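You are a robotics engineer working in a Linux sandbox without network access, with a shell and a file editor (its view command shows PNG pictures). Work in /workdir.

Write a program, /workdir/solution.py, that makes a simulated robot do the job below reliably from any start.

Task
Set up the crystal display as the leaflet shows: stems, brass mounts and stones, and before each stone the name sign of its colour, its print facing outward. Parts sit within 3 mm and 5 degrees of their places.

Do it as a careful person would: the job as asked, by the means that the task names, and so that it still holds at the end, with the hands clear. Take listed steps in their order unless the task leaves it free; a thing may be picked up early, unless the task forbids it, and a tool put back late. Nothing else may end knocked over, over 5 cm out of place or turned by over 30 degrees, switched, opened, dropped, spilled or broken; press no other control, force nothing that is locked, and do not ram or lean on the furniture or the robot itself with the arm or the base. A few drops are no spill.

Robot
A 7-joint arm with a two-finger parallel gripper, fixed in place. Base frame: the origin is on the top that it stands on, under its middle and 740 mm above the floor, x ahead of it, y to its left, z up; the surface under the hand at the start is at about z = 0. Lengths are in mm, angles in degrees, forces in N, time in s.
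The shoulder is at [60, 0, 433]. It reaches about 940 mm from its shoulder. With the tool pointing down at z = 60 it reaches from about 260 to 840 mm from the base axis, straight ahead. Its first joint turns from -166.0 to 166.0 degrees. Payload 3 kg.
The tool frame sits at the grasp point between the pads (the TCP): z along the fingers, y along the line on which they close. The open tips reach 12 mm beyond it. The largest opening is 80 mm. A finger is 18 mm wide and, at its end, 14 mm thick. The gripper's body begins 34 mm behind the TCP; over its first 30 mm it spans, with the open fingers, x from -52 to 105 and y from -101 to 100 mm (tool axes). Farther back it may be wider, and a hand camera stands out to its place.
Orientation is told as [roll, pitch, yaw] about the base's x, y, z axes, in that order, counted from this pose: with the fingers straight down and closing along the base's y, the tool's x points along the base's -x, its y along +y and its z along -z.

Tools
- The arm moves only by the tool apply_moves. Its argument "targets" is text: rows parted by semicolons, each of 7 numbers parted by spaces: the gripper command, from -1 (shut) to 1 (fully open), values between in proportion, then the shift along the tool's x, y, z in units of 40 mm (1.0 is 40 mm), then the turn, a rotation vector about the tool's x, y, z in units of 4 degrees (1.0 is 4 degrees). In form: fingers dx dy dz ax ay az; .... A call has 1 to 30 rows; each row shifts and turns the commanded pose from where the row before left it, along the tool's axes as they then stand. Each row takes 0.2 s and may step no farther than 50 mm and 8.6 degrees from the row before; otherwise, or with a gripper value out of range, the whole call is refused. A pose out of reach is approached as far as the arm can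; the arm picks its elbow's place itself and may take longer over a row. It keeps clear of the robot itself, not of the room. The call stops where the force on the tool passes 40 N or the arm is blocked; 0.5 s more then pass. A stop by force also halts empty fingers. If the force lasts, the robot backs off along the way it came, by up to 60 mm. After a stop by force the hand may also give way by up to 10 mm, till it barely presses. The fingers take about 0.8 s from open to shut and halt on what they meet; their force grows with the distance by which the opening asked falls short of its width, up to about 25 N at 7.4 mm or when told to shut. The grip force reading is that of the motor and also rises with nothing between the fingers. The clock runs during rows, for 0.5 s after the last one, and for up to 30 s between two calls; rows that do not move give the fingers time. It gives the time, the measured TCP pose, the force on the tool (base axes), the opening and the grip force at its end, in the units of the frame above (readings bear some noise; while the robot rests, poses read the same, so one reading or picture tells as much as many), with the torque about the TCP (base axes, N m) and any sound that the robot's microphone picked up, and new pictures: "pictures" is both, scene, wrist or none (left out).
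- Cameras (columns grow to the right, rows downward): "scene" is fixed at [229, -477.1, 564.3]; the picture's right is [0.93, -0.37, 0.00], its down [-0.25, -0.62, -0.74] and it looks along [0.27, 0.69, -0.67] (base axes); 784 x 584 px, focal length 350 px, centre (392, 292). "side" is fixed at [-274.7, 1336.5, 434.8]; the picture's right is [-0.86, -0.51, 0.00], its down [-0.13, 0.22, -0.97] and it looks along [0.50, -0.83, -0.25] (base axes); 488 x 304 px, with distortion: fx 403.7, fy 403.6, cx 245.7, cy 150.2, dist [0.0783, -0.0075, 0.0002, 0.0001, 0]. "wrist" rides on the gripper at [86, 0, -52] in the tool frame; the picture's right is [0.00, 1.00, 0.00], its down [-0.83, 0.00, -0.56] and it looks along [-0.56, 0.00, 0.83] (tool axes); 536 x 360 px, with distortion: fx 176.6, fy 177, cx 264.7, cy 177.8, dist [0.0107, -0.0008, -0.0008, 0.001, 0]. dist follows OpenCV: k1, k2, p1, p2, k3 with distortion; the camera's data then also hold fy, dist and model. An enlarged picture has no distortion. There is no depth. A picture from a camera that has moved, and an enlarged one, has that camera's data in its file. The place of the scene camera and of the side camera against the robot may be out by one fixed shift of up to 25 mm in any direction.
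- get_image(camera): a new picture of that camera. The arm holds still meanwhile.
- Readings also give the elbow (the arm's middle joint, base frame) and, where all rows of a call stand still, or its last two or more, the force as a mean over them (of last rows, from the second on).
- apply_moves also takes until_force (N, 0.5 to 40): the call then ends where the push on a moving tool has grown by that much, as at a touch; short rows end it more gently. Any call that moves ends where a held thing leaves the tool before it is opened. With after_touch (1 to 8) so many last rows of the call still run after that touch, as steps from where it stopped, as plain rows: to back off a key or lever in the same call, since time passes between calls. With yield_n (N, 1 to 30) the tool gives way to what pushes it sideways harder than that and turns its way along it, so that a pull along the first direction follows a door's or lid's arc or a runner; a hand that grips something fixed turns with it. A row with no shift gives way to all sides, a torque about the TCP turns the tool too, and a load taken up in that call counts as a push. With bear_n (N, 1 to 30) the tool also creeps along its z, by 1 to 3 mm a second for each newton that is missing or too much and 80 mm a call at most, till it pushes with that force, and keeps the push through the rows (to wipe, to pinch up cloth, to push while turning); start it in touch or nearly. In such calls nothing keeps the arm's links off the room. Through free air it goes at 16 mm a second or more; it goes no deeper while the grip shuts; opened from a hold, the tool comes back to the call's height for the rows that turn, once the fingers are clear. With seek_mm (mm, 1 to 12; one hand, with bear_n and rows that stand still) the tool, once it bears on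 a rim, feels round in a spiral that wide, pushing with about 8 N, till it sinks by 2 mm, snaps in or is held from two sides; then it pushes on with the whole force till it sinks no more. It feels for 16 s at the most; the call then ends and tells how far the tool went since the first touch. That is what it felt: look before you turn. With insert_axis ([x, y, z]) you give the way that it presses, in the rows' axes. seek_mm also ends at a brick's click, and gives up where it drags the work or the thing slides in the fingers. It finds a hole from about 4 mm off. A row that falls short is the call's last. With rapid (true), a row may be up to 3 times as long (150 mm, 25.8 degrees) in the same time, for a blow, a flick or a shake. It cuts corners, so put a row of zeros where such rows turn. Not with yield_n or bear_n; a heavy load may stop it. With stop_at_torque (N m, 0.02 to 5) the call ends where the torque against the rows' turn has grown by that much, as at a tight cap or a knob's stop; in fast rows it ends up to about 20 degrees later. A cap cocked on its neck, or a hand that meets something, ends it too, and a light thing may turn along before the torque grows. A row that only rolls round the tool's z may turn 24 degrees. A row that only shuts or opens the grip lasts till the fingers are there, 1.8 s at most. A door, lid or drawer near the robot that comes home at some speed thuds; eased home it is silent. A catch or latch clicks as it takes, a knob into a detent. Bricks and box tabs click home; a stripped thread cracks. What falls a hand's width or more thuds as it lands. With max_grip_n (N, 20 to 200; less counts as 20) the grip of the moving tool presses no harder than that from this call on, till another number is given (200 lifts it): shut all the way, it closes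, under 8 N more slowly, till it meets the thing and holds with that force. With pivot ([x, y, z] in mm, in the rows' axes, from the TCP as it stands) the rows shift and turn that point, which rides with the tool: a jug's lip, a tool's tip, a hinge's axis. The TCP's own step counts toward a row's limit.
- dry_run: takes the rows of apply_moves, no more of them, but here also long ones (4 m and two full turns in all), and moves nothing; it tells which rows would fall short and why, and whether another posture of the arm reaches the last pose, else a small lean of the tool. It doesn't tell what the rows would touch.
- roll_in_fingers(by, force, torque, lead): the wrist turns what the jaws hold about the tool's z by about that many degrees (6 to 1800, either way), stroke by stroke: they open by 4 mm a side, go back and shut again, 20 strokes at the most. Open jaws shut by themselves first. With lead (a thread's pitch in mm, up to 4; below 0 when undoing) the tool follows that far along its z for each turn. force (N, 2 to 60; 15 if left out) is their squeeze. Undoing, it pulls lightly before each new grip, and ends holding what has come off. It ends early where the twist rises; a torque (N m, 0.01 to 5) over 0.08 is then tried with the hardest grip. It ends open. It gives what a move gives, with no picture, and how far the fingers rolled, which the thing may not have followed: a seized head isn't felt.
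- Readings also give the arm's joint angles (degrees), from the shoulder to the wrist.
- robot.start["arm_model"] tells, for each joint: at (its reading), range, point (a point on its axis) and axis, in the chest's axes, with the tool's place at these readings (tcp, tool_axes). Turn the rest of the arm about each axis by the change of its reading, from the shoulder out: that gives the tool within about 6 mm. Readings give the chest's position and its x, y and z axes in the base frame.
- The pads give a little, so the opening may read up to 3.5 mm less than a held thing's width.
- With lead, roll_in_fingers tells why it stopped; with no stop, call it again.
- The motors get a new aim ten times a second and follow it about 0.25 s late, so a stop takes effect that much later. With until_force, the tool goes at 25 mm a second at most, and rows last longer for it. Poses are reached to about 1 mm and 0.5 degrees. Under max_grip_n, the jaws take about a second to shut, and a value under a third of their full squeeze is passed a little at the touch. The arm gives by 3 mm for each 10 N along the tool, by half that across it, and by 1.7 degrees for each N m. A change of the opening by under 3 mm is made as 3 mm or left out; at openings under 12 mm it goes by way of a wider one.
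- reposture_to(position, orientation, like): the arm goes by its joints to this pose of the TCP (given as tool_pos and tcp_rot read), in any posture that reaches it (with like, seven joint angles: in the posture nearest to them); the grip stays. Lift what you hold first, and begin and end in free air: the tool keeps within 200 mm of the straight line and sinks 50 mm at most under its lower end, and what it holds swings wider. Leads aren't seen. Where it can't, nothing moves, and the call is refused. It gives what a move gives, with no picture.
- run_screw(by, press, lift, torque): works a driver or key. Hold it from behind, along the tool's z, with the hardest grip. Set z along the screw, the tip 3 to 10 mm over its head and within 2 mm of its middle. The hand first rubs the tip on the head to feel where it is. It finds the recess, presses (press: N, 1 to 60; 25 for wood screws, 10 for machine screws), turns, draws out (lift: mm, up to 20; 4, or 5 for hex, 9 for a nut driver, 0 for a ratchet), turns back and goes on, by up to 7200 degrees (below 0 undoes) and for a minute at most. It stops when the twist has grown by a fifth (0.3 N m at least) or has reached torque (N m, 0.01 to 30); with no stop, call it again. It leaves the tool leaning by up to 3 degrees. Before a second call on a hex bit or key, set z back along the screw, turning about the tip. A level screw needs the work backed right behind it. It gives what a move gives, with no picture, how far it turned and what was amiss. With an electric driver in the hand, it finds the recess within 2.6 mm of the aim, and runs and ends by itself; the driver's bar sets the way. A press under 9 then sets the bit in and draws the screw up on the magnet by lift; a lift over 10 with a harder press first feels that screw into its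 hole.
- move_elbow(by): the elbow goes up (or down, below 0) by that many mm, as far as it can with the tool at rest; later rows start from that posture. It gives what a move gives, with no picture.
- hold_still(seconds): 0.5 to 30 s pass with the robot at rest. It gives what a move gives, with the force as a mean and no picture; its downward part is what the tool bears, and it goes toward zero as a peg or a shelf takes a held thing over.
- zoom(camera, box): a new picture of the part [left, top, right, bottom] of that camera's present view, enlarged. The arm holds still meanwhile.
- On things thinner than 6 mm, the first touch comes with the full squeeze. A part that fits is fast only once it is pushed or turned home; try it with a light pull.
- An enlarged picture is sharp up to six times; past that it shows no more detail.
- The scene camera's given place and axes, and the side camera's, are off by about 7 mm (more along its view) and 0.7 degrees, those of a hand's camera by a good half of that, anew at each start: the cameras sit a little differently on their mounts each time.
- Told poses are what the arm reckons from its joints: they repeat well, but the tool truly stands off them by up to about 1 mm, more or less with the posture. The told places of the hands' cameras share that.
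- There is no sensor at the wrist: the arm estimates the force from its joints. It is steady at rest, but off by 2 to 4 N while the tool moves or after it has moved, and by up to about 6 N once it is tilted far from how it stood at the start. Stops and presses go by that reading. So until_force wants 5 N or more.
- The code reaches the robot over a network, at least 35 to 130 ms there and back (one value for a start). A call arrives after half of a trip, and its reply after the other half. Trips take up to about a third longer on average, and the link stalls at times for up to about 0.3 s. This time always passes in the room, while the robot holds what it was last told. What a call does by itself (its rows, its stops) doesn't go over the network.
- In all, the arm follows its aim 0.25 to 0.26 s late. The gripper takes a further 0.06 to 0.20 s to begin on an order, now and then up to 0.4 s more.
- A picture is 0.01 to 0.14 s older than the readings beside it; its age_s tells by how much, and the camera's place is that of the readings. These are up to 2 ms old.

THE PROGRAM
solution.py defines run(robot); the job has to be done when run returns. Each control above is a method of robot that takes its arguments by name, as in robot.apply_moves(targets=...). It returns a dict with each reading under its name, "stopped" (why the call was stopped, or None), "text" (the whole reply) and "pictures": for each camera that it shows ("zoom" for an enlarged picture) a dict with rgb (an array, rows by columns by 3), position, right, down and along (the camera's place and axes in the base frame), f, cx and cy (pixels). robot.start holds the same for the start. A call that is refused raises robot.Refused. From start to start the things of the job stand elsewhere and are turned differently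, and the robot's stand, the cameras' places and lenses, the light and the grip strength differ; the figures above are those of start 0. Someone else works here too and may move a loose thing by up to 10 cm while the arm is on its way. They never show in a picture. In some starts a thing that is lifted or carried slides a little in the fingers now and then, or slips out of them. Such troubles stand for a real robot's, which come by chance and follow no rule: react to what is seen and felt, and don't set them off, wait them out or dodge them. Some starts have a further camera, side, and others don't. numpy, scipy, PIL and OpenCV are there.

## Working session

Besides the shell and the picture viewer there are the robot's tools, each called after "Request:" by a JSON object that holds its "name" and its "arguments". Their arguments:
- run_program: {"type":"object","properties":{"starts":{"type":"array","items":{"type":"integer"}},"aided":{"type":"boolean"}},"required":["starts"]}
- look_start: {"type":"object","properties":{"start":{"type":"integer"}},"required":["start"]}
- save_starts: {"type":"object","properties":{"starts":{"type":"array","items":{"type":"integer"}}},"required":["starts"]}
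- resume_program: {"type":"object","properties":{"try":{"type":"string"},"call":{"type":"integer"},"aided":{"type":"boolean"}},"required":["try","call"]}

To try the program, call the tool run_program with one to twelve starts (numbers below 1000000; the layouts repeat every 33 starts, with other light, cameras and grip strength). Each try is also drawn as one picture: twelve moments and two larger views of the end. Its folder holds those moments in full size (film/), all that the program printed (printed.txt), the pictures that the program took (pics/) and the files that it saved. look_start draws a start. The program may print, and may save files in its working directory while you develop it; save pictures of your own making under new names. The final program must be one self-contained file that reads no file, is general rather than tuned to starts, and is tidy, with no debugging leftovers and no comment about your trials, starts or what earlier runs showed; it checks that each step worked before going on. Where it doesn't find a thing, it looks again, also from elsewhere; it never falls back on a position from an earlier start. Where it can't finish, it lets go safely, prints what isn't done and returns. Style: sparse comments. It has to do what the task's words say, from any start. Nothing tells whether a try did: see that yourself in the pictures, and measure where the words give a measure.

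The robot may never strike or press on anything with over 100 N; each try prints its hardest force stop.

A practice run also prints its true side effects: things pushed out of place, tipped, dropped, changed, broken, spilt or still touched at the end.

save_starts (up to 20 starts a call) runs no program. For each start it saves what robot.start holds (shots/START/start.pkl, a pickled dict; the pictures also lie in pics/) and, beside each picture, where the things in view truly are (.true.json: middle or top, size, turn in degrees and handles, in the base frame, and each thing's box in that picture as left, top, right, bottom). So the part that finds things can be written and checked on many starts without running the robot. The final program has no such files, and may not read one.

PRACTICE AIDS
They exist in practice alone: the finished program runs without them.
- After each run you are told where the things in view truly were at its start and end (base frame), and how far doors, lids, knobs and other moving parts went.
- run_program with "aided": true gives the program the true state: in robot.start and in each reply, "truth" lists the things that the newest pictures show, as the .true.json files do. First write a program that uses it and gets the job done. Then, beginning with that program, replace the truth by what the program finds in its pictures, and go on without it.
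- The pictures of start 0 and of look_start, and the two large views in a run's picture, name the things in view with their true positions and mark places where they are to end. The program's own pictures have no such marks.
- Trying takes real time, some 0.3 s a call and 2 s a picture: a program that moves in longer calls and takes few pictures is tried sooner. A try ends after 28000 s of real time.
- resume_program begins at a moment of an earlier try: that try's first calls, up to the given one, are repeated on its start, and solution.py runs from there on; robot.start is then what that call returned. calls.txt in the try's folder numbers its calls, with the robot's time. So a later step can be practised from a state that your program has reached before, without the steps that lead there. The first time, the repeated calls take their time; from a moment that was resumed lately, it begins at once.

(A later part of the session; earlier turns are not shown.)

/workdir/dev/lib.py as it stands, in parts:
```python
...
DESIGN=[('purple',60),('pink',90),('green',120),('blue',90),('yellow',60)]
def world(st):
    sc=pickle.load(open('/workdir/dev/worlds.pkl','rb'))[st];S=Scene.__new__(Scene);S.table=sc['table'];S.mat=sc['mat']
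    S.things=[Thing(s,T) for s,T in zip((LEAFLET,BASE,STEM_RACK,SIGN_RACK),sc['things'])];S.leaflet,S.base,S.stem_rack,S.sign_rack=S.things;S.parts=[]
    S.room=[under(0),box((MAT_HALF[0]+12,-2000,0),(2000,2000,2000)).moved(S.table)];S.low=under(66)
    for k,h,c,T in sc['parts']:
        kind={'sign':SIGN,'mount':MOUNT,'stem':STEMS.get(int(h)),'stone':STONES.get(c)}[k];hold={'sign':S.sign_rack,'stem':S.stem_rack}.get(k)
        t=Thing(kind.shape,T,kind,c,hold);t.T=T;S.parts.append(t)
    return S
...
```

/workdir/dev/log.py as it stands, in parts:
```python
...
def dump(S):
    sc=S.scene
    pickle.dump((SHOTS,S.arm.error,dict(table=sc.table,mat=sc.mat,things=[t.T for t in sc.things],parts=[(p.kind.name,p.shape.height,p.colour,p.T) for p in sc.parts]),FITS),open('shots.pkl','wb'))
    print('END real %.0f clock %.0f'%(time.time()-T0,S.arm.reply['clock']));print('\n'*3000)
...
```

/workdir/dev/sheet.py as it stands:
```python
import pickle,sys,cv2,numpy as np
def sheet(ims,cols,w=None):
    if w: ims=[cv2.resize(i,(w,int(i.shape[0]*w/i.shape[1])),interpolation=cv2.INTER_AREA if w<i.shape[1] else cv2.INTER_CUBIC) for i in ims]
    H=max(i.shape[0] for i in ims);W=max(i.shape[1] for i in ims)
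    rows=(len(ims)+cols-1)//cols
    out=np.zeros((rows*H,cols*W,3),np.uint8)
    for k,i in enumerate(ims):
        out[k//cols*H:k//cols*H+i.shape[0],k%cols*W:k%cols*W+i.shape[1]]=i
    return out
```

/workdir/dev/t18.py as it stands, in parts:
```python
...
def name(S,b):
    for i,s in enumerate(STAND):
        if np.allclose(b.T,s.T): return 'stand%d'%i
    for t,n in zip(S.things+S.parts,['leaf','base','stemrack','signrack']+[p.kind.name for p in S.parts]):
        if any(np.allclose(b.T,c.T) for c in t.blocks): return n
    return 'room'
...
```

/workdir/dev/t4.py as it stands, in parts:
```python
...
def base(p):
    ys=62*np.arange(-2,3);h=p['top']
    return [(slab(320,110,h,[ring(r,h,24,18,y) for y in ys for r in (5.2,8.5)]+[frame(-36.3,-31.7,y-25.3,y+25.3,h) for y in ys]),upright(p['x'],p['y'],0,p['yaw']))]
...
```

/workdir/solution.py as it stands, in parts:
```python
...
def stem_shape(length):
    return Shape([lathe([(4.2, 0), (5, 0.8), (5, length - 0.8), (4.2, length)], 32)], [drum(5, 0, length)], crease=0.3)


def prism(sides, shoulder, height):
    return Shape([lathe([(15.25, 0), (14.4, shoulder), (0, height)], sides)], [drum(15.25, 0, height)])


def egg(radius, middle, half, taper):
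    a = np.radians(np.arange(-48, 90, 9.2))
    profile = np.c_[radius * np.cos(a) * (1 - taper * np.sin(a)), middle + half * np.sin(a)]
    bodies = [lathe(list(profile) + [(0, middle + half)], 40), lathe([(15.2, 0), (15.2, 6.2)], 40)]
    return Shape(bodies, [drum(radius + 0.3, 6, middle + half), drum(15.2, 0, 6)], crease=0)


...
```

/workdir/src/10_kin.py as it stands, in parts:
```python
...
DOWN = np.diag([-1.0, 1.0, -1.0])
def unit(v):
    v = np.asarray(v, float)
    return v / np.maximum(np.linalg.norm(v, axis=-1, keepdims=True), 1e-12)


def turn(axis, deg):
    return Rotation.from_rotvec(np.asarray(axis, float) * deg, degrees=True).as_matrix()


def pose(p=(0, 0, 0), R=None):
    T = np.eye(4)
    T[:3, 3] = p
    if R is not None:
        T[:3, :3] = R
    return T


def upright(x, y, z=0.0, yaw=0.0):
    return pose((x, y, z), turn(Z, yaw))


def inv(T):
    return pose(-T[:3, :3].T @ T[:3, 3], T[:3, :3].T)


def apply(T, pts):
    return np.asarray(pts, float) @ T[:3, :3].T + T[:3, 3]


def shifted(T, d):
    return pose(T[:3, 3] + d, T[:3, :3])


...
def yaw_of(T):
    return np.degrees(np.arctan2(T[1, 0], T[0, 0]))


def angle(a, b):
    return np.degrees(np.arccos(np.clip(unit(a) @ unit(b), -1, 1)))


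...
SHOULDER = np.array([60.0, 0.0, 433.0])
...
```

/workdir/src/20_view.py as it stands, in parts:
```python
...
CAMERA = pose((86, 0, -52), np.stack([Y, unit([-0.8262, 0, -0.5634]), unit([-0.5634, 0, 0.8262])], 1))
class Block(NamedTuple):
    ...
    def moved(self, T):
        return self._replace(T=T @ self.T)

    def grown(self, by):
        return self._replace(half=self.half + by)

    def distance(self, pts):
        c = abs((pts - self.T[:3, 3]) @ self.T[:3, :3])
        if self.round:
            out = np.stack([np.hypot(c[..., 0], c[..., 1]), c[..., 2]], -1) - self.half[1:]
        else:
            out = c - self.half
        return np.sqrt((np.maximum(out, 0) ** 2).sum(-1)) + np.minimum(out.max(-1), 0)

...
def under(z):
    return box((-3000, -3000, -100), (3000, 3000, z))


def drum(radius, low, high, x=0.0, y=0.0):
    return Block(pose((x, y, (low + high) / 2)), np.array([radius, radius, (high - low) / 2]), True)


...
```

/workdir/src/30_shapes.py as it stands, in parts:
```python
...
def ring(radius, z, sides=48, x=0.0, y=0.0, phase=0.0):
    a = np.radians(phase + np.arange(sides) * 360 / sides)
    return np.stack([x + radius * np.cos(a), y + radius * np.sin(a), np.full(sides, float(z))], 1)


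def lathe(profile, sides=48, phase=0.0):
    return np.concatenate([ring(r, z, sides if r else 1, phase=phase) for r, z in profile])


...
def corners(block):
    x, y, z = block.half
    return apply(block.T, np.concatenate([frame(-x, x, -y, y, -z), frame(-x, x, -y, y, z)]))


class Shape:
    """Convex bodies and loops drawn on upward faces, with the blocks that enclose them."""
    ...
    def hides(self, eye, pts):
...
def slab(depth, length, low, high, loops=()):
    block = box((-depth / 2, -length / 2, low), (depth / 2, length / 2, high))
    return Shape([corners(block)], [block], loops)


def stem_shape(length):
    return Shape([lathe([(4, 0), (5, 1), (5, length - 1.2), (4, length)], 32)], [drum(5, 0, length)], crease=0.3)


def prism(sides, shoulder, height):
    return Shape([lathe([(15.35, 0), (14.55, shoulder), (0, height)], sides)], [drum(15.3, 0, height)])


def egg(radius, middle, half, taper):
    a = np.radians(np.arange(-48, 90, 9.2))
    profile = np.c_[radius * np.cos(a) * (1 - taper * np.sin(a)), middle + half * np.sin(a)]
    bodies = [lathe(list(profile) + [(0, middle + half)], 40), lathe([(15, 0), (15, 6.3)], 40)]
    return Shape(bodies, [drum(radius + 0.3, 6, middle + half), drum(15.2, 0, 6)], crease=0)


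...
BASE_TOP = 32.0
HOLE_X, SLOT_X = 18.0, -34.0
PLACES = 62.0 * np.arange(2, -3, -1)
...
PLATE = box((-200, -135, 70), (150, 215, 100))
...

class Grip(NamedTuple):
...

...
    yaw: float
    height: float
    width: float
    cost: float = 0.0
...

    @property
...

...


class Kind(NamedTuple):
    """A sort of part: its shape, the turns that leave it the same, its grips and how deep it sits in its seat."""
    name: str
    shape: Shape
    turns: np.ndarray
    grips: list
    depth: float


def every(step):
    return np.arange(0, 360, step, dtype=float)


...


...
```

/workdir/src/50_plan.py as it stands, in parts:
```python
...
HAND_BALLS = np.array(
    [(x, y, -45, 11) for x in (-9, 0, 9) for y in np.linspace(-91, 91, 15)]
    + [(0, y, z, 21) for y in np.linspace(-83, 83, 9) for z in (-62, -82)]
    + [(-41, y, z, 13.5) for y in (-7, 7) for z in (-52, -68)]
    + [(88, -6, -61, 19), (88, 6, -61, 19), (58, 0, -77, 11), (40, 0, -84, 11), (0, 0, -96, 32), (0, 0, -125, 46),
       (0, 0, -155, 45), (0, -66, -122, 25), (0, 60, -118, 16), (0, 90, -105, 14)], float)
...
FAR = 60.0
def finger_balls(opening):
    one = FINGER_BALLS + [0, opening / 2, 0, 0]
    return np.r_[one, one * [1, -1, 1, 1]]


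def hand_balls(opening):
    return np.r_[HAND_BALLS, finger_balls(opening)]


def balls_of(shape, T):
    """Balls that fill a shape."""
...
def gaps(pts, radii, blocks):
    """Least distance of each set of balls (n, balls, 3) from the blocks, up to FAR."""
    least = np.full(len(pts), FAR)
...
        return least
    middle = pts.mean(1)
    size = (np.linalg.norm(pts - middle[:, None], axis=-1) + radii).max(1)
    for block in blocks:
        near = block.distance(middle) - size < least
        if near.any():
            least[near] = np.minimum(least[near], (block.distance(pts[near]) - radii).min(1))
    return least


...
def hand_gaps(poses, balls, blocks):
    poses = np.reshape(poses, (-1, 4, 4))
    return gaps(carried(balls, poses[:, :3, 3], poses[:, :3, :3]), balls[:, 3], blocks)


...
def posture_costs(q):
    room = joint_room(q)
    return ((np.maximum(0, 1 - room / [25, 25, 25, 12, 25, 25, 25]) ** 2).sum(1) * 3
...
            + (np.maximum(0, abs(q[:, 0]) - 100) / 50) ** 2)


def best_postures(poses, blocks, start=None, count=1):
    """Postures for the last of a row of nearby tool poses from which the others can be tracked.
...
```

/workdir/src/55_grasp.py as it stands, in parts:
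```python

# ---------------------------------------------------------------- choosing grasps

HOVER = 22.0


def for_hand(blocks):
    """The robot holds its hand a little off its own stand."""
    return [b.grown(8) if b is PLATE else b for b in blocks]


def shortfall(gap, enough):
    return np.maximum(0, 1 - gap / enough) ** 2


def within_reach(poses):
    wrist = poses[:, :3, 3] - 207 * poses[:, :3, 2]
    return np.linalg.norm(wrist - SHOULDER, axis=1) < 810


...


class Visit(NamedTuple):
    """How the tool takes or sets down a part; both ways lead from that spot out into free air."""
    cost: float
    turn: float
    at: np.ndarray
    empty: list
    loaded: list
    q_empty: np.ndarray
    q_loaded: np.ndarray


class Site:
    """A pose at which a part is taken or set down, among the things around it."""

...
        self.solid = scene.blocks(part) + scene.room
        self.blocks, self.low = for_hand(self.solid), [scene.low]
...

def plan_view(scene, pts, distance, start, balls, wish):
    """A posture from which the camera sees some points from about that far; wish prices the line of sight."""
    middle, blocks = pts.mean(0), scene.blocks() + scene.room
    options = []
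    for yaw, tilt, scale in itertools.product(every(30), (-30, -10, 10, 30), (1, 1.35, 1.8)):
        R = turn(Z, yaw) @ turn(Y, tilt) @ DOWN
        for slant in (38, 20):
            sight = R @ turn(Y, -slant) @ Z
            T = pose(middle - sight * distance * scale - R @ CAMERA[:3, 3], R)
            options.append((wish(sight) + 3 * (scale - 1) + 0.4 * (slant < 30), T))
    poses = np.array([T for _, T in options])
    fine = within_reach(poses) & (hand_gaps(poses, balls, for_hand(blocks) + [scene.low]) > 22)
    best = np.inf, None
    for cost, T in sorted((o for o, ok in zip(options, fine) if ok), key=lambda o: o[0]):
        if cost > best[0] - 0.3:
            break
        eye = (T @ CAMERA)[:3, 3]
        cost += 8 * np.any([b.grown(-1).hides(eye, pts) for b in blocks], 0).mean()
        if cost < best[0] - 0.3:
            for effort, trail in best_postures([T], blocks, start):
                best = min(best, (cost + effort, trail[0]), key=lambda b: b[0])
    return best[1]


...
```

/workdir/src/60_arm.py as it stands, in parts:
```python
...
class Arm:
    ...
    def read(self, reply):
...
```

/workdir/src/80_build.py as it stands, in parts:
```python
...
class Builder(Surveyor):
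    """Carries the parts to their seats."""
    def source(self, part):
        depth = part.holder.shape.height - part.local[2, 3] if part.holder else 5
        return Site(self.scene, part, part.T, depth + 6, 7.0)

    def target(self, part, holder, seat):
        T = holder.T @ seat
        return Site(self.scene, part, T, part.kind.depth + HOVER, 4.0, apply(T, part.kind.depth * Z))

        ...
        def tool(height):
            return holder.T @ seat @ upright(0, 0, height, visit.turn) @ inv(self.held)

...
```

```bash
cd /workdir
python - <<'E'
s=open('src/30_shapes.py').read()
i=s.index('class Grip(NamedTuple)')
s=s[:i]+'''class Grip(NamedTuple):
    """Where the fingers close: their turn about the part's axis, the spot on the part and its width there.

    The spot lies at pad (across, along) on the fingers; with a drop the part is let go that far above its seat."""
    yaw: float
    height: float
    width: float
    cost: float = 0.0
    aside: float = 0.0
    pad: tuple = (0, 0)
    drop: float = 0.0

    @property
    def spot(self):
        return turn(Z, self.yaw) @ [self.aside, 0, self.height]

    def held(self, tilt):
        """The part's pose in the tool, which leans by the tilt about its closing line."""
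        R = turn(Z, self.yaw) @ turn(Y, tilt) @ DOWN
        return inv(pose(self.spot - R @ [self.pad[0], 0, self.pad[1]], R))


class Kind(NamedTuple):
    """A sort of part: its shape, the turns that leave it the same, its grips and how deep it sits in its seat."""
    name: str
    shape: Shape
    turns: np.ndarray
    grips: list
    depth: float


def every(step):
    return np.arange(0, 360, step, dtype=float)


def with_tips(*grips):
    """The grips, also with the part nearer to the fingers' tips and corners."""
    return [g._replace(pad=pad, cost=g.cost + cost) for g in grips
            for pad, cost in (((0, 0), 0), ((0, 6), 1), ((5, 7), 3), ((-5, 7), 3))]


def sign_grips():
    faces = with_tips(*[Grip(90, 28, 4, 2 * (aside != 0), aside) for aside in (0, -17, 17)])
    ends = [Grip(0, 28, 50, 2.5), Grip(0, 28, 50, 4, pad=(0, 12), drop=9)]
    return [g._replace(yaw=g.yaw + flip) for g in faces + ends for flip in (0, 180)]


def crystal(sides, shoulder, height, grip):
    grips = [Grip(45, grip, 20.9)] if sides == 4 else [Grip(0, grip, 25.6), Grip(90, grip, 29.4, 2.5)]
    return Kind('stone', prism(sides, shoulder, height), every(360 / sides), with_tips(*grips), 6.0)


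ANY = every(15)
SIGN = Kind('sign', slab(4, 50, 0, 34), every(360), sign_grips(), 9.0)
STEM_LENGTHS = (60, 60, 90, 90, 120)
STEMS = {n: Kind('stem', stem_shape(n), ANY, [Grip(0, n - h, 10, c) for h, c in ((22, 0), (14, 0.3), (5, 1.5))], 18.0)
         for n in set(STEM_LENGTHS)}
MOUNT = Kind('mount', Shape([lathe([(19.5, 20), (19.5, 26.2)]), lathe([(12, 0), (12, 20)])],
                            [drum(19.5, 20, 26.2), drum(12, 0, 20)], [ring(16.5, 26.2)]),
             ANY, with_tips(Grip(0, 23, 39)), 12.0)
STONES = {
    'purple': crystal(6, 48, 66, 37),
    'pink': Kind('stone', egg(21.5, 22.3, 21.7, 0), ANY, with_tips(Grip(0, 23, 43)), 6.0),
    'green': Kind('stone', egg(19.8, 30.3, 28, 0.18), ANY, with_tips(Grip(0, 27, 40)), 6.0),
    'blue': crystal(4, 58, 70, 42),
    'yellow': crystal(6, 32, 52, 24),
}
HUES = {'purple': 280, 'pink': 352, 'green': 140, 'blue': 226, 'yellow': 42}
'''
s=s.replace("lathe([(4.2, 0), (5, 0.8), (5, length - 0.8), (4.2, length)], 32)","lathe([(4, 0), (5, 1), (5, length - 1.2), (4, length)], 32)")
s=s.replace("lathe([(15.25, 0), (14.4, shoulder), (0, height)], sides)], [drum(15.25, 0, height)]","lathe([(15.35, 0), (14.55, shoulder), (0, height)], sides)], [drum(15.3, 0, height)]")
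s=s.replace("lathe([(15.2, 0), (15.2, 6.2)], 40)","lathe([(15, 0), (15, 6.3)], 40)")
open('src/30_shapes.py','w').write(s)

s=open('src/55_grasp.py').read()
i=s.index('def plan_view(')
head='''

# ---------------------------------------------------------------- choosing grasps

HOVER = 22.0


def for_hand(blocks):
    """The robot holds its hand a little off its own stand."""
    return [b.grown(8) if b is PLATE else b for b in blocks]


def shortfall(gap, enough):
    return np.maximum(0, 1 - gap / enough) ** 2


def within_reach(poses):
    wrist = poses[:, :3, 3] - 207 * poses[:, :3, 2]
    return np.linalg.norm(wrist - SHOULDER, axis=1) < 810


def lean_of(T):
    return angle(T[:3, 2], Z)


class Visit(NamedTuple):
    """How the tool takes or sets down a part; both ways lead from that spot out into free air."""
    cost: float
    turn: float
    at: np.ndarray
    empty: list
    loaded: list
    q_empty: np.ndarray
    q_loaded: np.ndarray


class Site:
    """A pose at which a part is taken or set down, among the things around it."""

    def __init__(self, scene, part, T, rise, margin, seat=None, avoid=()):
        self.kind, self.T, self.rise, self.margin, self.seat, self.avoid = part.kind, T, rise, margin, seat, avoid
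        self.solid = scene.blocks(part) + scene.room
        self.blocks, self.low = for_hand(self.solid), [scene.low]
        self.own = [b.moved(T) for b in part.shape.blocks]
        self.turned = np.array([T @ upright(0, 0, 0, t) for t in part.kind.turns])

    def drop(self, grip):
        return 0.0 if self.seat is None else grip.drop

    def screen(self, grip, helds):
        """Tool poses for each hold and each turn of the part, and what they cost the hand alone."""
        poses = (self.turned @ np.linalg.inv(helds)[:, None]).reshape(-1, 4, 4)
        poses[:, 2, 3] += self.drop(grip)
        tilt = np.degrees(np.arccos(np.clip(-poses[:, 2, 2], -1, 1)))
        costs = np.where((tilt < 72) & (abs(poses[:, 2, 1]) < 0.2) & within_reach(poses), (tilt / 42) ** 2, np.inf)
        for R in self.avoid:
            costs[abs(poses[:, :3, :3] - R).max((1, 2)) < 0.2] += 4
        for balls, blocks, least, price in (
                (finger_balls(grip.width + 2 * self.margin), self.blocks, 0.8, lambda gap: 2 * shortfall(gap, 5)),
                (HAND_BALLS, self.blocks, 2.5, lambda gap: 3 * shortfall(gap, 10) + shortfall(gap, 30)),
                (HAND_BALLS, self.own, 1.5, lambda gap: 0)):
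            i = np.isfinite(costs)
            gap = hand_gaps(poses[i], balls, blocks)
            costs[i] += np.where(gap > least, price(gap), np.inf)
        return poses.reshape(len(helds), -1, 4, 4), costs.reshape(len(helds), -1)

    def leg(self, start, way, balls, load, blocks):
        """The end of a straight way out into free air, its least clearance and its length."""
        steps = np.arange(0, 230, 10.0)
        poses = np.array([shifted(start, way * s) for s in steps])
        gap, free = hand_gaps(poses, balls, blocks), hand_gaps(poses, balls, self.low)
        if load is not None:
            gap = np.minimum(gap, hand_gaps(poses, load, self.solid))
            free = np.minimum(free, hand_gaps(poses, load, self.low))
        passable = np.minimum.accumulate(gap) > 0.8
        k = np.argmax(np.minimum(np.minimum(gap, free), 22) * (steps > 10) - 0.03 * steps - 99 * ~passable)
        price = steps[k] / 300 + 2 * shortfall(min(gap[k], free[k]), 20) + 2 * shortfall(gap[:k + 1].min(), 6)
        return poses[k], price if passable[k] and gap[k] > 6 else np.inf

    def hidden(self, tool, held):
        """How much of the seat the camera can't see from a tool pose."""
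        pts = self.seat + ring(12, 0, 8)
        eye = (tool @ CAMERA)[:3, 3]
        blocks = [b.moved(tool @ held) for b in self.kind.shape.blocks] + [b.grown(-1) for b in self.solid]
        return np.any([b.hides(eye, pts) for b in blocks], 0).mean()

    def ways(self, at, held, grip):
        spread, shut = hand_balls(grip.width + 2 * self.margin), hand_balls(grip.width)
        pts = apply(held, self.kind.shape.points)
        depth = -pts[abs(pts[:, 0]) < max(abs(pts[:, 0]).min() + 1, 30), 2].min()
        back = shifted(at, -max(depth + 20, 12) * at[:3, 2])
        risen = shifted(at, (self.rise - self.drop(grip)) * Z)
        if min(hand_gaps(np.linspace(at, back, 6), spread, self.blocks).min(),
               hand_gaps(np.linspace(at, risen, 6), shut, self.blocks).min()) < 0.8:
            return None
        cost, paths = 0.0, []
        for start, balls, load, blocks in ((back, spread, None, self.blocks + self.own),
                                           (risen, shut, balls_of(self.kind.shape, held), self.blocks)):
            options = []
            for way in (Z, -at[:3, 2], unit(Z - at[:3, 2]))[:1 + 2 * (at[2, 2] > -0.995)]:
                end, price = self.leg(start, way, balls, load, blocks)
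                if load is not None and self.seat is not None:
                    price += 3 * min(self.hidden(T, held) for T in (start, end)) ** 2
                options.append((price, [start, end]))
            price, path = min(options, key=lambda o: o[0])
            cost, paths = cost + price, paths + [path]
        return (cost, paths) if cost < np.inf else None

    def visit(self, grip, held, start=None, limit=np.inf):
        """The best way to hold the part here, with the part at the pose held in the tool."""
        (poses,), (costs,) = self.screen(grip, held[None])
        ranked = []
        for i in np.nonzero(costs < limit)[0]:
            found = best_postures([poses[i]], self.solid, start)
            if found:
                ranked.append((costs[i] + found[0][0], i))
        best, tried = None, 0
        for floor, i in sorted(ranked):
            if floor > (best.cost if best else limit) or tried == 4:
                break
            ways = self.ways(poses[i], held, grip)
            if not ways:
                continue
            price, (empty, loaded) = ways
            chain = [poses[i]] + empty + empty[:1] + [poses[i]] + loaded
            for effort, trail in best_postures(chain, self.solid, start):
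                tried += 1
                if not best or costs[i] + price + effort < best.cost:
                    best = Visit(costs[i] + price + effort, self.kind.turns[i], poses[i], empty, loaded,
                                 trail[2], trail[-1])
        return best

    def hold(self, grip, tilt):
        """The part's pose in the tool, which keeps its fingertips off the top that the part lies on."""
        held, lean = grip.held(tilt), lean_of(self.T)
        if lean < 30:
            return held
        slant = np.radians(np.sign(tilt) * (abs(tilt) - lean))
        up = np.array([np.sin(slant), 0, -np.cos(slant)])
        above = apply(self.T, grip.spot)[2] - apply(self.T, self.kind.shape.points)[:, 2].min()
        sunk = (apply(held, grip.spot) - [[9, 0, 12], [-9, 0, 12]]) @ up
        return shifted(held, -up * max(0.0, sunk.max() + 1.5 - above))


class Transfer(NamedTuple):
    cost: float
    grip: Grip
    held: np.ndarray
    take: Visit
    leave: Visit


def plan_transfer(source, target, start=None, patience=25):
    """The best grasp that serves at both sites; the awkward ones are tried only if the plain ones serve badly."""
    best, tilts = None, np.arange(-175, 180, 5)
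    tilts = tilts[(abs(abs(tilts) - lean_of(source.T)) < 72) & (abs(abs(tilts) - lean_of(target.T)) < 72)]
    for plain in (True, False):
        options = []
        for grip in source.kind.grips:
            some = tilts[((tilts % 10 == 0) & (grip.cost < 2)) == plain]
            if len(some) and not (best and grip.cost > best.cost - 1.5):
                helds = np.array([source.hold(grip, tilt) for tilt in some])
                first, second = (site.screen(grip, helds)[1].min(1) for site in (source, target))
                options += [(grip.cost + a + b, b, grip, held) for a, b, held in zip(first, second, helds)
                            if a + b < np.inf]
        for floor, rest, grip, held in sorted(options, key=lambda o: o[0])[:patience * (1 if plain else 3)]:
            limit = best.cost - grip.cost - 0.4 if best else np.inf
            if best and floor > best.cost - 1.2:
                break
            take = source.visit(grip, held, start, limit - rest - 0.4)
            leave = take and target.visit(grip, held, take.q_loaded, limit - take.cost)
            if leave and (not best or grip.cost + take.cost + leave.cost < best.cost):
                best = Transfer(grip.cost + take.cost + leave.cost, grip, held, take, leave)
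        if best and best.cost < 5.5:
            break
    return best


'''
open('src/55_grasp.py','w').write(head+s[i:])
s=open('src/50_plan.py').read()
s=s.replace("""    least = np.full(len(pts), FAR)
    middle""","""    least = np.full(len(pts), FAR)
    if not len(pts):
        return least
    middle""")
s=s.replace("+ (q[:, 2] / 110) ** 2 + (q[:, 4] / 110) ** 2 +","+ (q[:, 2] / 110) ** 2 + (q[:, 4] / 110) ** 2 + (q[:, 4] / 120) ** 6\n            +")
open('src/50_plan.py','w').write(s)
E
python - <<'E'
import pickle,numpy as np
W=pickle.load(open('/workdir/dev/worlds.pkl','rb'))
for st,sc in (W.items() if isinstance(W,dict) else enumerate(W)):
    for k,h,c,T in sc['parts']:
        if k=='sign': T[2,3]=11
        if k=='stem': T[2,3]=12
pickle.dump(W,open('/workdir/dev/worlds.pkl','wb'))
E
cat > dev/t15.py <<'E'
from lib import *
def go(st):
    S=world(st);S.low=under(68);B=Builder.__new__(Builder);B.scene=S;out=[];t0=time.time()
    def do(part,holder,seat):
        p=plan_transfer(B.source(part),B.target(part,holder,seat))
        out.append('%4.1f%s'%(p.cost,('s' if p.grip.drop else 'e') if p.grip.width==50 else ' ') if p else ' --  ')
        part.holder=holder;part.local=seat;part.done=1
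        return part
    find=lambda kind,c=None:next(p for p in S.parts if p.kind is kind and p.colour==c and not getattr(p,'done',0))
    for k in (2,0,4,1,3): do(find(SIGN,DESIGN[k][0]),S.base,pose((SLOT_X,PLACES[k],BASE_TOP-SIGN.depth)))
    out.append('|');top={}
    for k in (2,1,3,0,4): top[k]=do(find(STEMS[DESIGN[k][1]]),S.base,pose((HOLE_X,PLACES[k],BASE_TOP-18)))
    out.append('|')
    for k in (0,4,1,3,2): top[k]=do(find(MOUNT),top[k],pose((0,0,DESIGN[k][1]-MOUNT.depth)))
    out.append('|')
    for k in (0,4,1,3,2): do(find(STONES[DESIGN[k][0]],DESIGN[k][0]),top[k],pose((0,0,20.2)))
    print('%2d'%st,''.join(out),'%.0fs'%(time.time()-t0),S.base.T[:2,3].round(),'%.0f'%yaw_of(S.base.T),flush=True)
import multiprocessing as mp
with mp.Pool(2) as P: P.map(go,[int(a) for a in sys.argv[1:]] or range(20),1)
E
cd dev && export OMP_NUM_THREADS=1 OPENBLAS_NUM_THREADS=1 && time timeout 560 python t15.py | sort -n
```

```text
 0  6.5e 3.7  6.5e 3.4  7.7s| 1.6  0.9  2.5  1.2  2.7 | 1.4  2.4  1.1  2.4  1.9 | 1.9  5.3  1.3  2.1  2.6  44s [281. 170.] 0
 1  6.2e 4.7e 6.2e 7.6s 8.3s| 2.1  1.5  2.4  1.6  2.4 | 1.3  2.1  1.9  2.6  2.4 | 1.6  2.5  2.1  3.0  3.2  56s [280.  70.] 0
 2  1.0  2.3  0.9  1.4  1.0 | 0.9  1.3  1.0  1.6  1.3 | 4.9  0.9  1.1  1.9  1.4 | 4.9  1.4  1.3  0.9  2.8  15s [432. -36.] 45
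 3  3.1  2.7  0.9  2.3  1.0 | 1.1  1.3  1.0  2.1  1.3 | 3.9  0.9  1.6  2.3  1.4 | 2.2  0.9  1.4  0.8  1.5  22s [396.  -1.] 45
 4 10.1s 6.2e 7.6e 4.7  9.4s| 1.6  0.9  2.5  1.2  2.7 | 1.2  3.4  1.1  2.3  1.6 | 1.3  3.3  1.2  2.3  2.7  38s [279. 170.] 0
 5  1.6  5.7e 0.9  2.9  1.1 | 1.0  1.9  1.0  2.5  1.3 | --   1.8  2.1  1.3  1.2 | 2.4  4.2  2.0  1.1  2.3  25s [ 280. -229.] -0
 6  1.8  3.7  0.9  3.7  1.2 | 1.2  1.9  1.1  2.4  1.2 | 4.9  0.9  1.7  --   1.4 | 2.3  1.0  2.5  1.0  2.4  24s [361.  35.] 45
 7  3.2  1.9  2.5  1.5  1.3 | 1.7  1.0  1.6  1.2  1.9 | 1.9  1.3  1.0  1.0  0.9 | 1.4  --   3.0  2.5  2.7  19s [459.  64.] -45
 8  6.8e 5.1e 6.4e 7.6s 9.7s| 2.1  1.5  2.4  1.5  2.4 | 1.4  2.3  1.8  2.7  2.2 | 1.4  --   2.2  3.1  4.1  55s [279.  70.] -0
 9  2.3  7.8e 1.1  8.5  1.8 | 2.1  2.8  1.4  3.3  1.5 | 5.2  1.4  3.2  1.6  6.3 | 4.2  1.3  3.9  1.5  3.4  55s [ 229. -180.] -0
10  2.1  3.7  1.0  3.3  1.2 | 1.2  1.9  1.0  2.4  1.3 | 1.8  6.2  2.1  2.2  1.4 | 2.4  1.6  2.0  0.9  2.4  29s [361.  35.] 45
11  1.3  2.8  0.9  2.2  1.0 | 1.1  1.3  1.0  2.1  1.3 | 1.7  1.6  1.5  1.1  1.5 | 2.1  1.1  1.7  0.8  3.5  20s [396.   0.] 45
12  1.1  2.4  1.0  1.5  1.0 | 0.9  1.3  1.0  1.6  1.5 | 4.1  1.1  1.5  6.2  1.1 | 1.9  0.8  5.5  0.8  1.0  15s [431. -35.] 45
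13  8.0e 3.3  6.4e 1.8  5.6 | 1.2  0.9  1.7  1.2  2.5 | 1.1  5.0  0.9  1.5  1.4 | 0.9  2.8  4.8  1.2  1.4  21s [280. 270.] -0
14  9.7  4.0  5.9e 2.0  3.9 | 1.3  1.0  2.1  1.2  2.5 | 0.9  1.8  2.4  1.7  1.1 | 0.9  2.2  1.4  3.3  1.4  24s [389.  -7.] -45
15  5.1  6.6e 1.3  8.6s 2.1 | 1.8  2.3  1.4  2.6  1.5 | 2.6  1.2  2.3  1.5  6.4 | 3.4  1.1  3.5  1.6  3.4  50s [ 279. -130.] -0
16  --   4.5  7.5  2.1  3.3 | 1.3  1.0  2.1  1.2  3.0 | 0.8  2.0  1.0  2.3  1.4 | 0.9  6.3  1.9  1.5  4.4  26s [389.  64.] -45
17  1.6  3.8  0.9  7.5  1.1 | 1.2  2.2  1.3  2.9  1.4 | 2.4  1.2  6.8  1.1  1.5 | 3.8  1.3  2.4  0.9  2.3  32s [361. -35.] 45
18  2.5  --   0.9  4.2  1.2 | 1.8  3.4  1.5  4.3  2.0 | 4.3  1.9  3.7  1.2  2.2 | 5.2  0.9  4.0  1.2  3.4  54s [ 181. -230.] -0
19  1.8  3.8  0.9  6.6  1.3 | 1.2  1.9  1.0  2.4  1.3 | 2.7  4.8  6.8  1.2  1.5 | 2.4  1.3  1.8  1.0  2.3  29s [361.  35.] 45
real	5m31.737s
user	10m47.375s
sys	0m2.703s
```

```bash
cd /workdir/dev && export OMP_NUM_THREADS=1 && cat > t21.py <<'E'
from lib import *
from t18 import name
def best(S,site,n=4):
    rows=[]
    for g in site.kind.grips:
        for tilt in range(-70,71,5):
            held=g.held(tilt);P=site.turned@inv(held);P[:,2,3]+=site.drop(g)
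            gb=np.array([hand_gaps(P,HAND_BALLS,[b]) for b in site.blocks if b.distance(site.T[:3,3])<200]);gf=hand_gaps(P,finger_balls(g.width+2*site.margin),site.blocks)
            bl=[b for b in site.blocks if b.distance(site.T[:3,3])<200]
            for i in range(len(P)): rows.append((min(gb[:,i].min()-2.5,gf[i]-.8),tilt,g,P[i],held,name(S,bl[gb[:,i].argmin()]),gf[i]))
    for gap,tilt,g,at,held,nm,gf in sorted(rows,key=lambda r:-r[0])[:n]:
        bp=best_postures([at],site.solid);print('   gap %.1f (fingers %.1f) %s tilt %d %s cam %s post %s ways %s'%(gap,gf,nm,tilt,tuple(g),at[:2,0].round(1),bp[0][1][0].round() if bp else None,bool(site.ways(at,held,g))))
for st,xy in ((5,(165,-123)),(6,(175,165)),(7,(176,-87)),(8,(166,-91)),(16,None),(18,None)):
    S=world(st);S.low=under(68);B=Builder.__new__(Builder);B.scene=S
    if xy: part=min(S.parts,key=lambda p:np.linalg.norm(p.T[:2,3]-xy));site=B.source(part)
    elif st==16: part=next(p for p in S.parts if p.kind is SIGN and p.colour=='green');site=B.source(part)
    else: part=next(p for p in S.parts if p.kind is SIGN and p.colour=='purple');site=B.target(part,S.base,pose((SLOT_X,PLACES[0],23)))
    print(st,part,site.T[:3,3].round(),round(yaw_of(site.T)));best(S,site)
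E
python t21.py
```

```text
5 mount [ 165. -124.   -0.] 0
   gap 4.0 (fingers 7.9) base tilt 55 (0, 23, 39, 3.0, 0.0, (-5, 7), 0.0) cam [-0.2  0.6] post [-74.  42.  10. 150.   3.  43.   7.] ways True
   gap 3.4 (fingers 6.2) stand0 tilt 50 (0, 23, 39, 1.0, 0.0, (0, 6), 0.0) cam [-0.2  0.6] post [-74.  41.   9. 153.   3.  36.   7.] ways True
   gap 3.0 (fingers 7.1) base tilt 45 (0, 23, 39, 1.0, 0.0, (0, 6), 0.0) cam [-0.4  0.6] post [-60.  39.   4. 155.  -0.  31.   4.] ways True
   gap 2.5 (fingers 11.7) stand0 tilt 35 (0, 23, 39, 3.0, 0.0, (-5, 7), 0.0) cam [-0.8 -0. ] post [  9.  44. -18. 163.  40.  12. -50.] ways True
6 mount [175. 165.   0.] 0
   gap 7.3 (fingers 13.4) stand0 tilt 45 (0, 23, 39, 3.0, 0.0, (-5, 7), 0.0) cam [-0.7 -0.2] post [ 18.  40.  17. 153.   8.  31.  13.] ways True
   gap 5.4 (fingers 14.0) stand0 tilt 40 (0, 23, 39, 3.0, 0.0, (-5, 7), 0.0) cam [-0.7 -0.2] post [ 17.  39.  18. 157.   5.  24.  16.] ways True
   gap 5.2 (fingers 9.7) stand0 tilt 50 (0, 23, 39, 3.0, 0.0, (-5, 7), 0.0) cam [-0.6 -0.3] post [ 33.  40.  10. 148.   6.  41.   7.] ways True
   gap 4.2 (fingers 11.5) base tilt 50 (0, 23, 39, 3.0, 0.0, (-5, 7), 0.0) cam [-0.6 -0.2] post [ 17.  42.  17. 150.   7.  37.  13.] ways True
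7 yellow stone [177. -88.   0.] 44
   gap -3.4 (fingers 9.9) stone tilt 30 (0, 24, 25.6, 3.0, 0.0, (-5, 7), 0.0) cam [-0.8  0.2] post [  2.  40.  -9. 164.  57.  12. -50.] ways False
   gap -4.6 (fingers 7.2) stand0 tilt 25 (0, 24, 25.6, 3.0, 0.0, (-5, 7), 0.0) cam [-0.9  0.3] post [-10.  40.   1. 164.  69.   3. -62.] ways False
   gap -7.6 (fingers 12.1) stand0 tilt 25 (0, 24, 25.6, 1.0, 0.0, (0, 6), 0.0) cam [-0.9  0.3] post [-11.  40.   1. 164.  65.   2. -59.] ways False
   gap -8.2 (fingers 14.6) stone tilt 30 (0, 24, 25.6, 1.0, 0.0, (0, 6), 0.0) cam [-0.8  0.2] post [ -1.  40.  -8. 163.  53.  11. -47.] ways False
8 yellow stone [166. -91.  -0.] 26
   gap 3.5 (fingers 10.0) stand0 tilt 35 (90, 24, 29.4, 5.5, 0.0, (-5, 7), 0.0) cam [-0.8  0.1] post [ 14.  43. -15. 164.  50.  16. -50.] ways True
   gap -0.1 (fingers 7.3) stand0 tilt 30 (90, 24, 29.4, 5.5, 0.0, (-5, 7), 0.0) cam [-0.9  0.1] post [  8.  42.  -9. 164.  64.   9. -62.] ways True
   gap -0.1 (fingers 14.8) stand0 tilt 35 (90, 24, 29.4, 3.5, 0.0, (0, 6), 0.0) cam [-0.8  0.1] post [ 11.  43. -14. 163.  46.  14. -47.] ways True
   gap -0.8 (fingers 6.2) sign tilt 55 (0, 24, 25.6, 3.0, 0.0, (-5, 7), 0.0) cam [-0.5  0.3] post [-33.  41.  -3. 152.  -0.  41.  -2.] ways True
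16 green sign [188. -52.  11.] -47
   gap -6.5 (fingers 6.4) stand0 tilt 50 (90, 28, 4, 5, 17, (5, 7), 0.0) cam [-0.5 -0.4] post [ 45.  43. -21. 161.  -4.  27. -17.] ways False
   gap -8.5 (fingers 11.2) stand0 tilt 55 (90, 28, 4, 5, 17, (-5, 7), 0.0) cam [-0.4 -0.4] post [ 44.  43. -21. 159.  -7.  33. -14.] ways False
   gap -8.9 (fingers 6.9) stand0 tilt 45 (90, 28, 4, 5, 17, (5, 7), 0.0) cam [-0.5 -0.5] post [ 37.  40. -20. 163. -18.  21.  -8.] ways False
   gap -9.3 (fingers 9.5) base tilt 55 (90, 28, 4, 3, 17, (0, 6), 0.0) cam [-0.4 -0.4] post [ 44.  43. -20. 158.  -7.  33. -14.] ways False
18 purple sign [ 147. -106.   23.] 0
   gap -6.1 (fingers -5.3) base tilt 55 (270, 28, 4, 5, 17, (5, 7), 0.0) cam [0.  0.6] post [-88.  38.  12. 154.   8.  42.   7.] ways False
   gap -6.2 (fingers -5.4) base tilt 55 (0, 28, 50, 2.5, 0.0, (0, 0), 0.0) cam [-0.6  0. ] post [  0.  40. -18. 159.  -7.  35. -11.] ways False
   gap -6.5 (fingers -4.5) base tilt 60 (0, 28, 50, 2.5, 0.0, (0, 0), 0.0) cam [-0.5  0. ] post [  1.  42. -17. 156.  -6.  41. -11.] ways False
   gap -7.0 (fingers -6.2) stand0 tilt 50 (0, 28, 50, 2.5, 0.0, (0, 0), 0.0) cam [-0.6  0. ] post [ -1.  38. -18. 162.  -8.  29. -11.] ways False
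```

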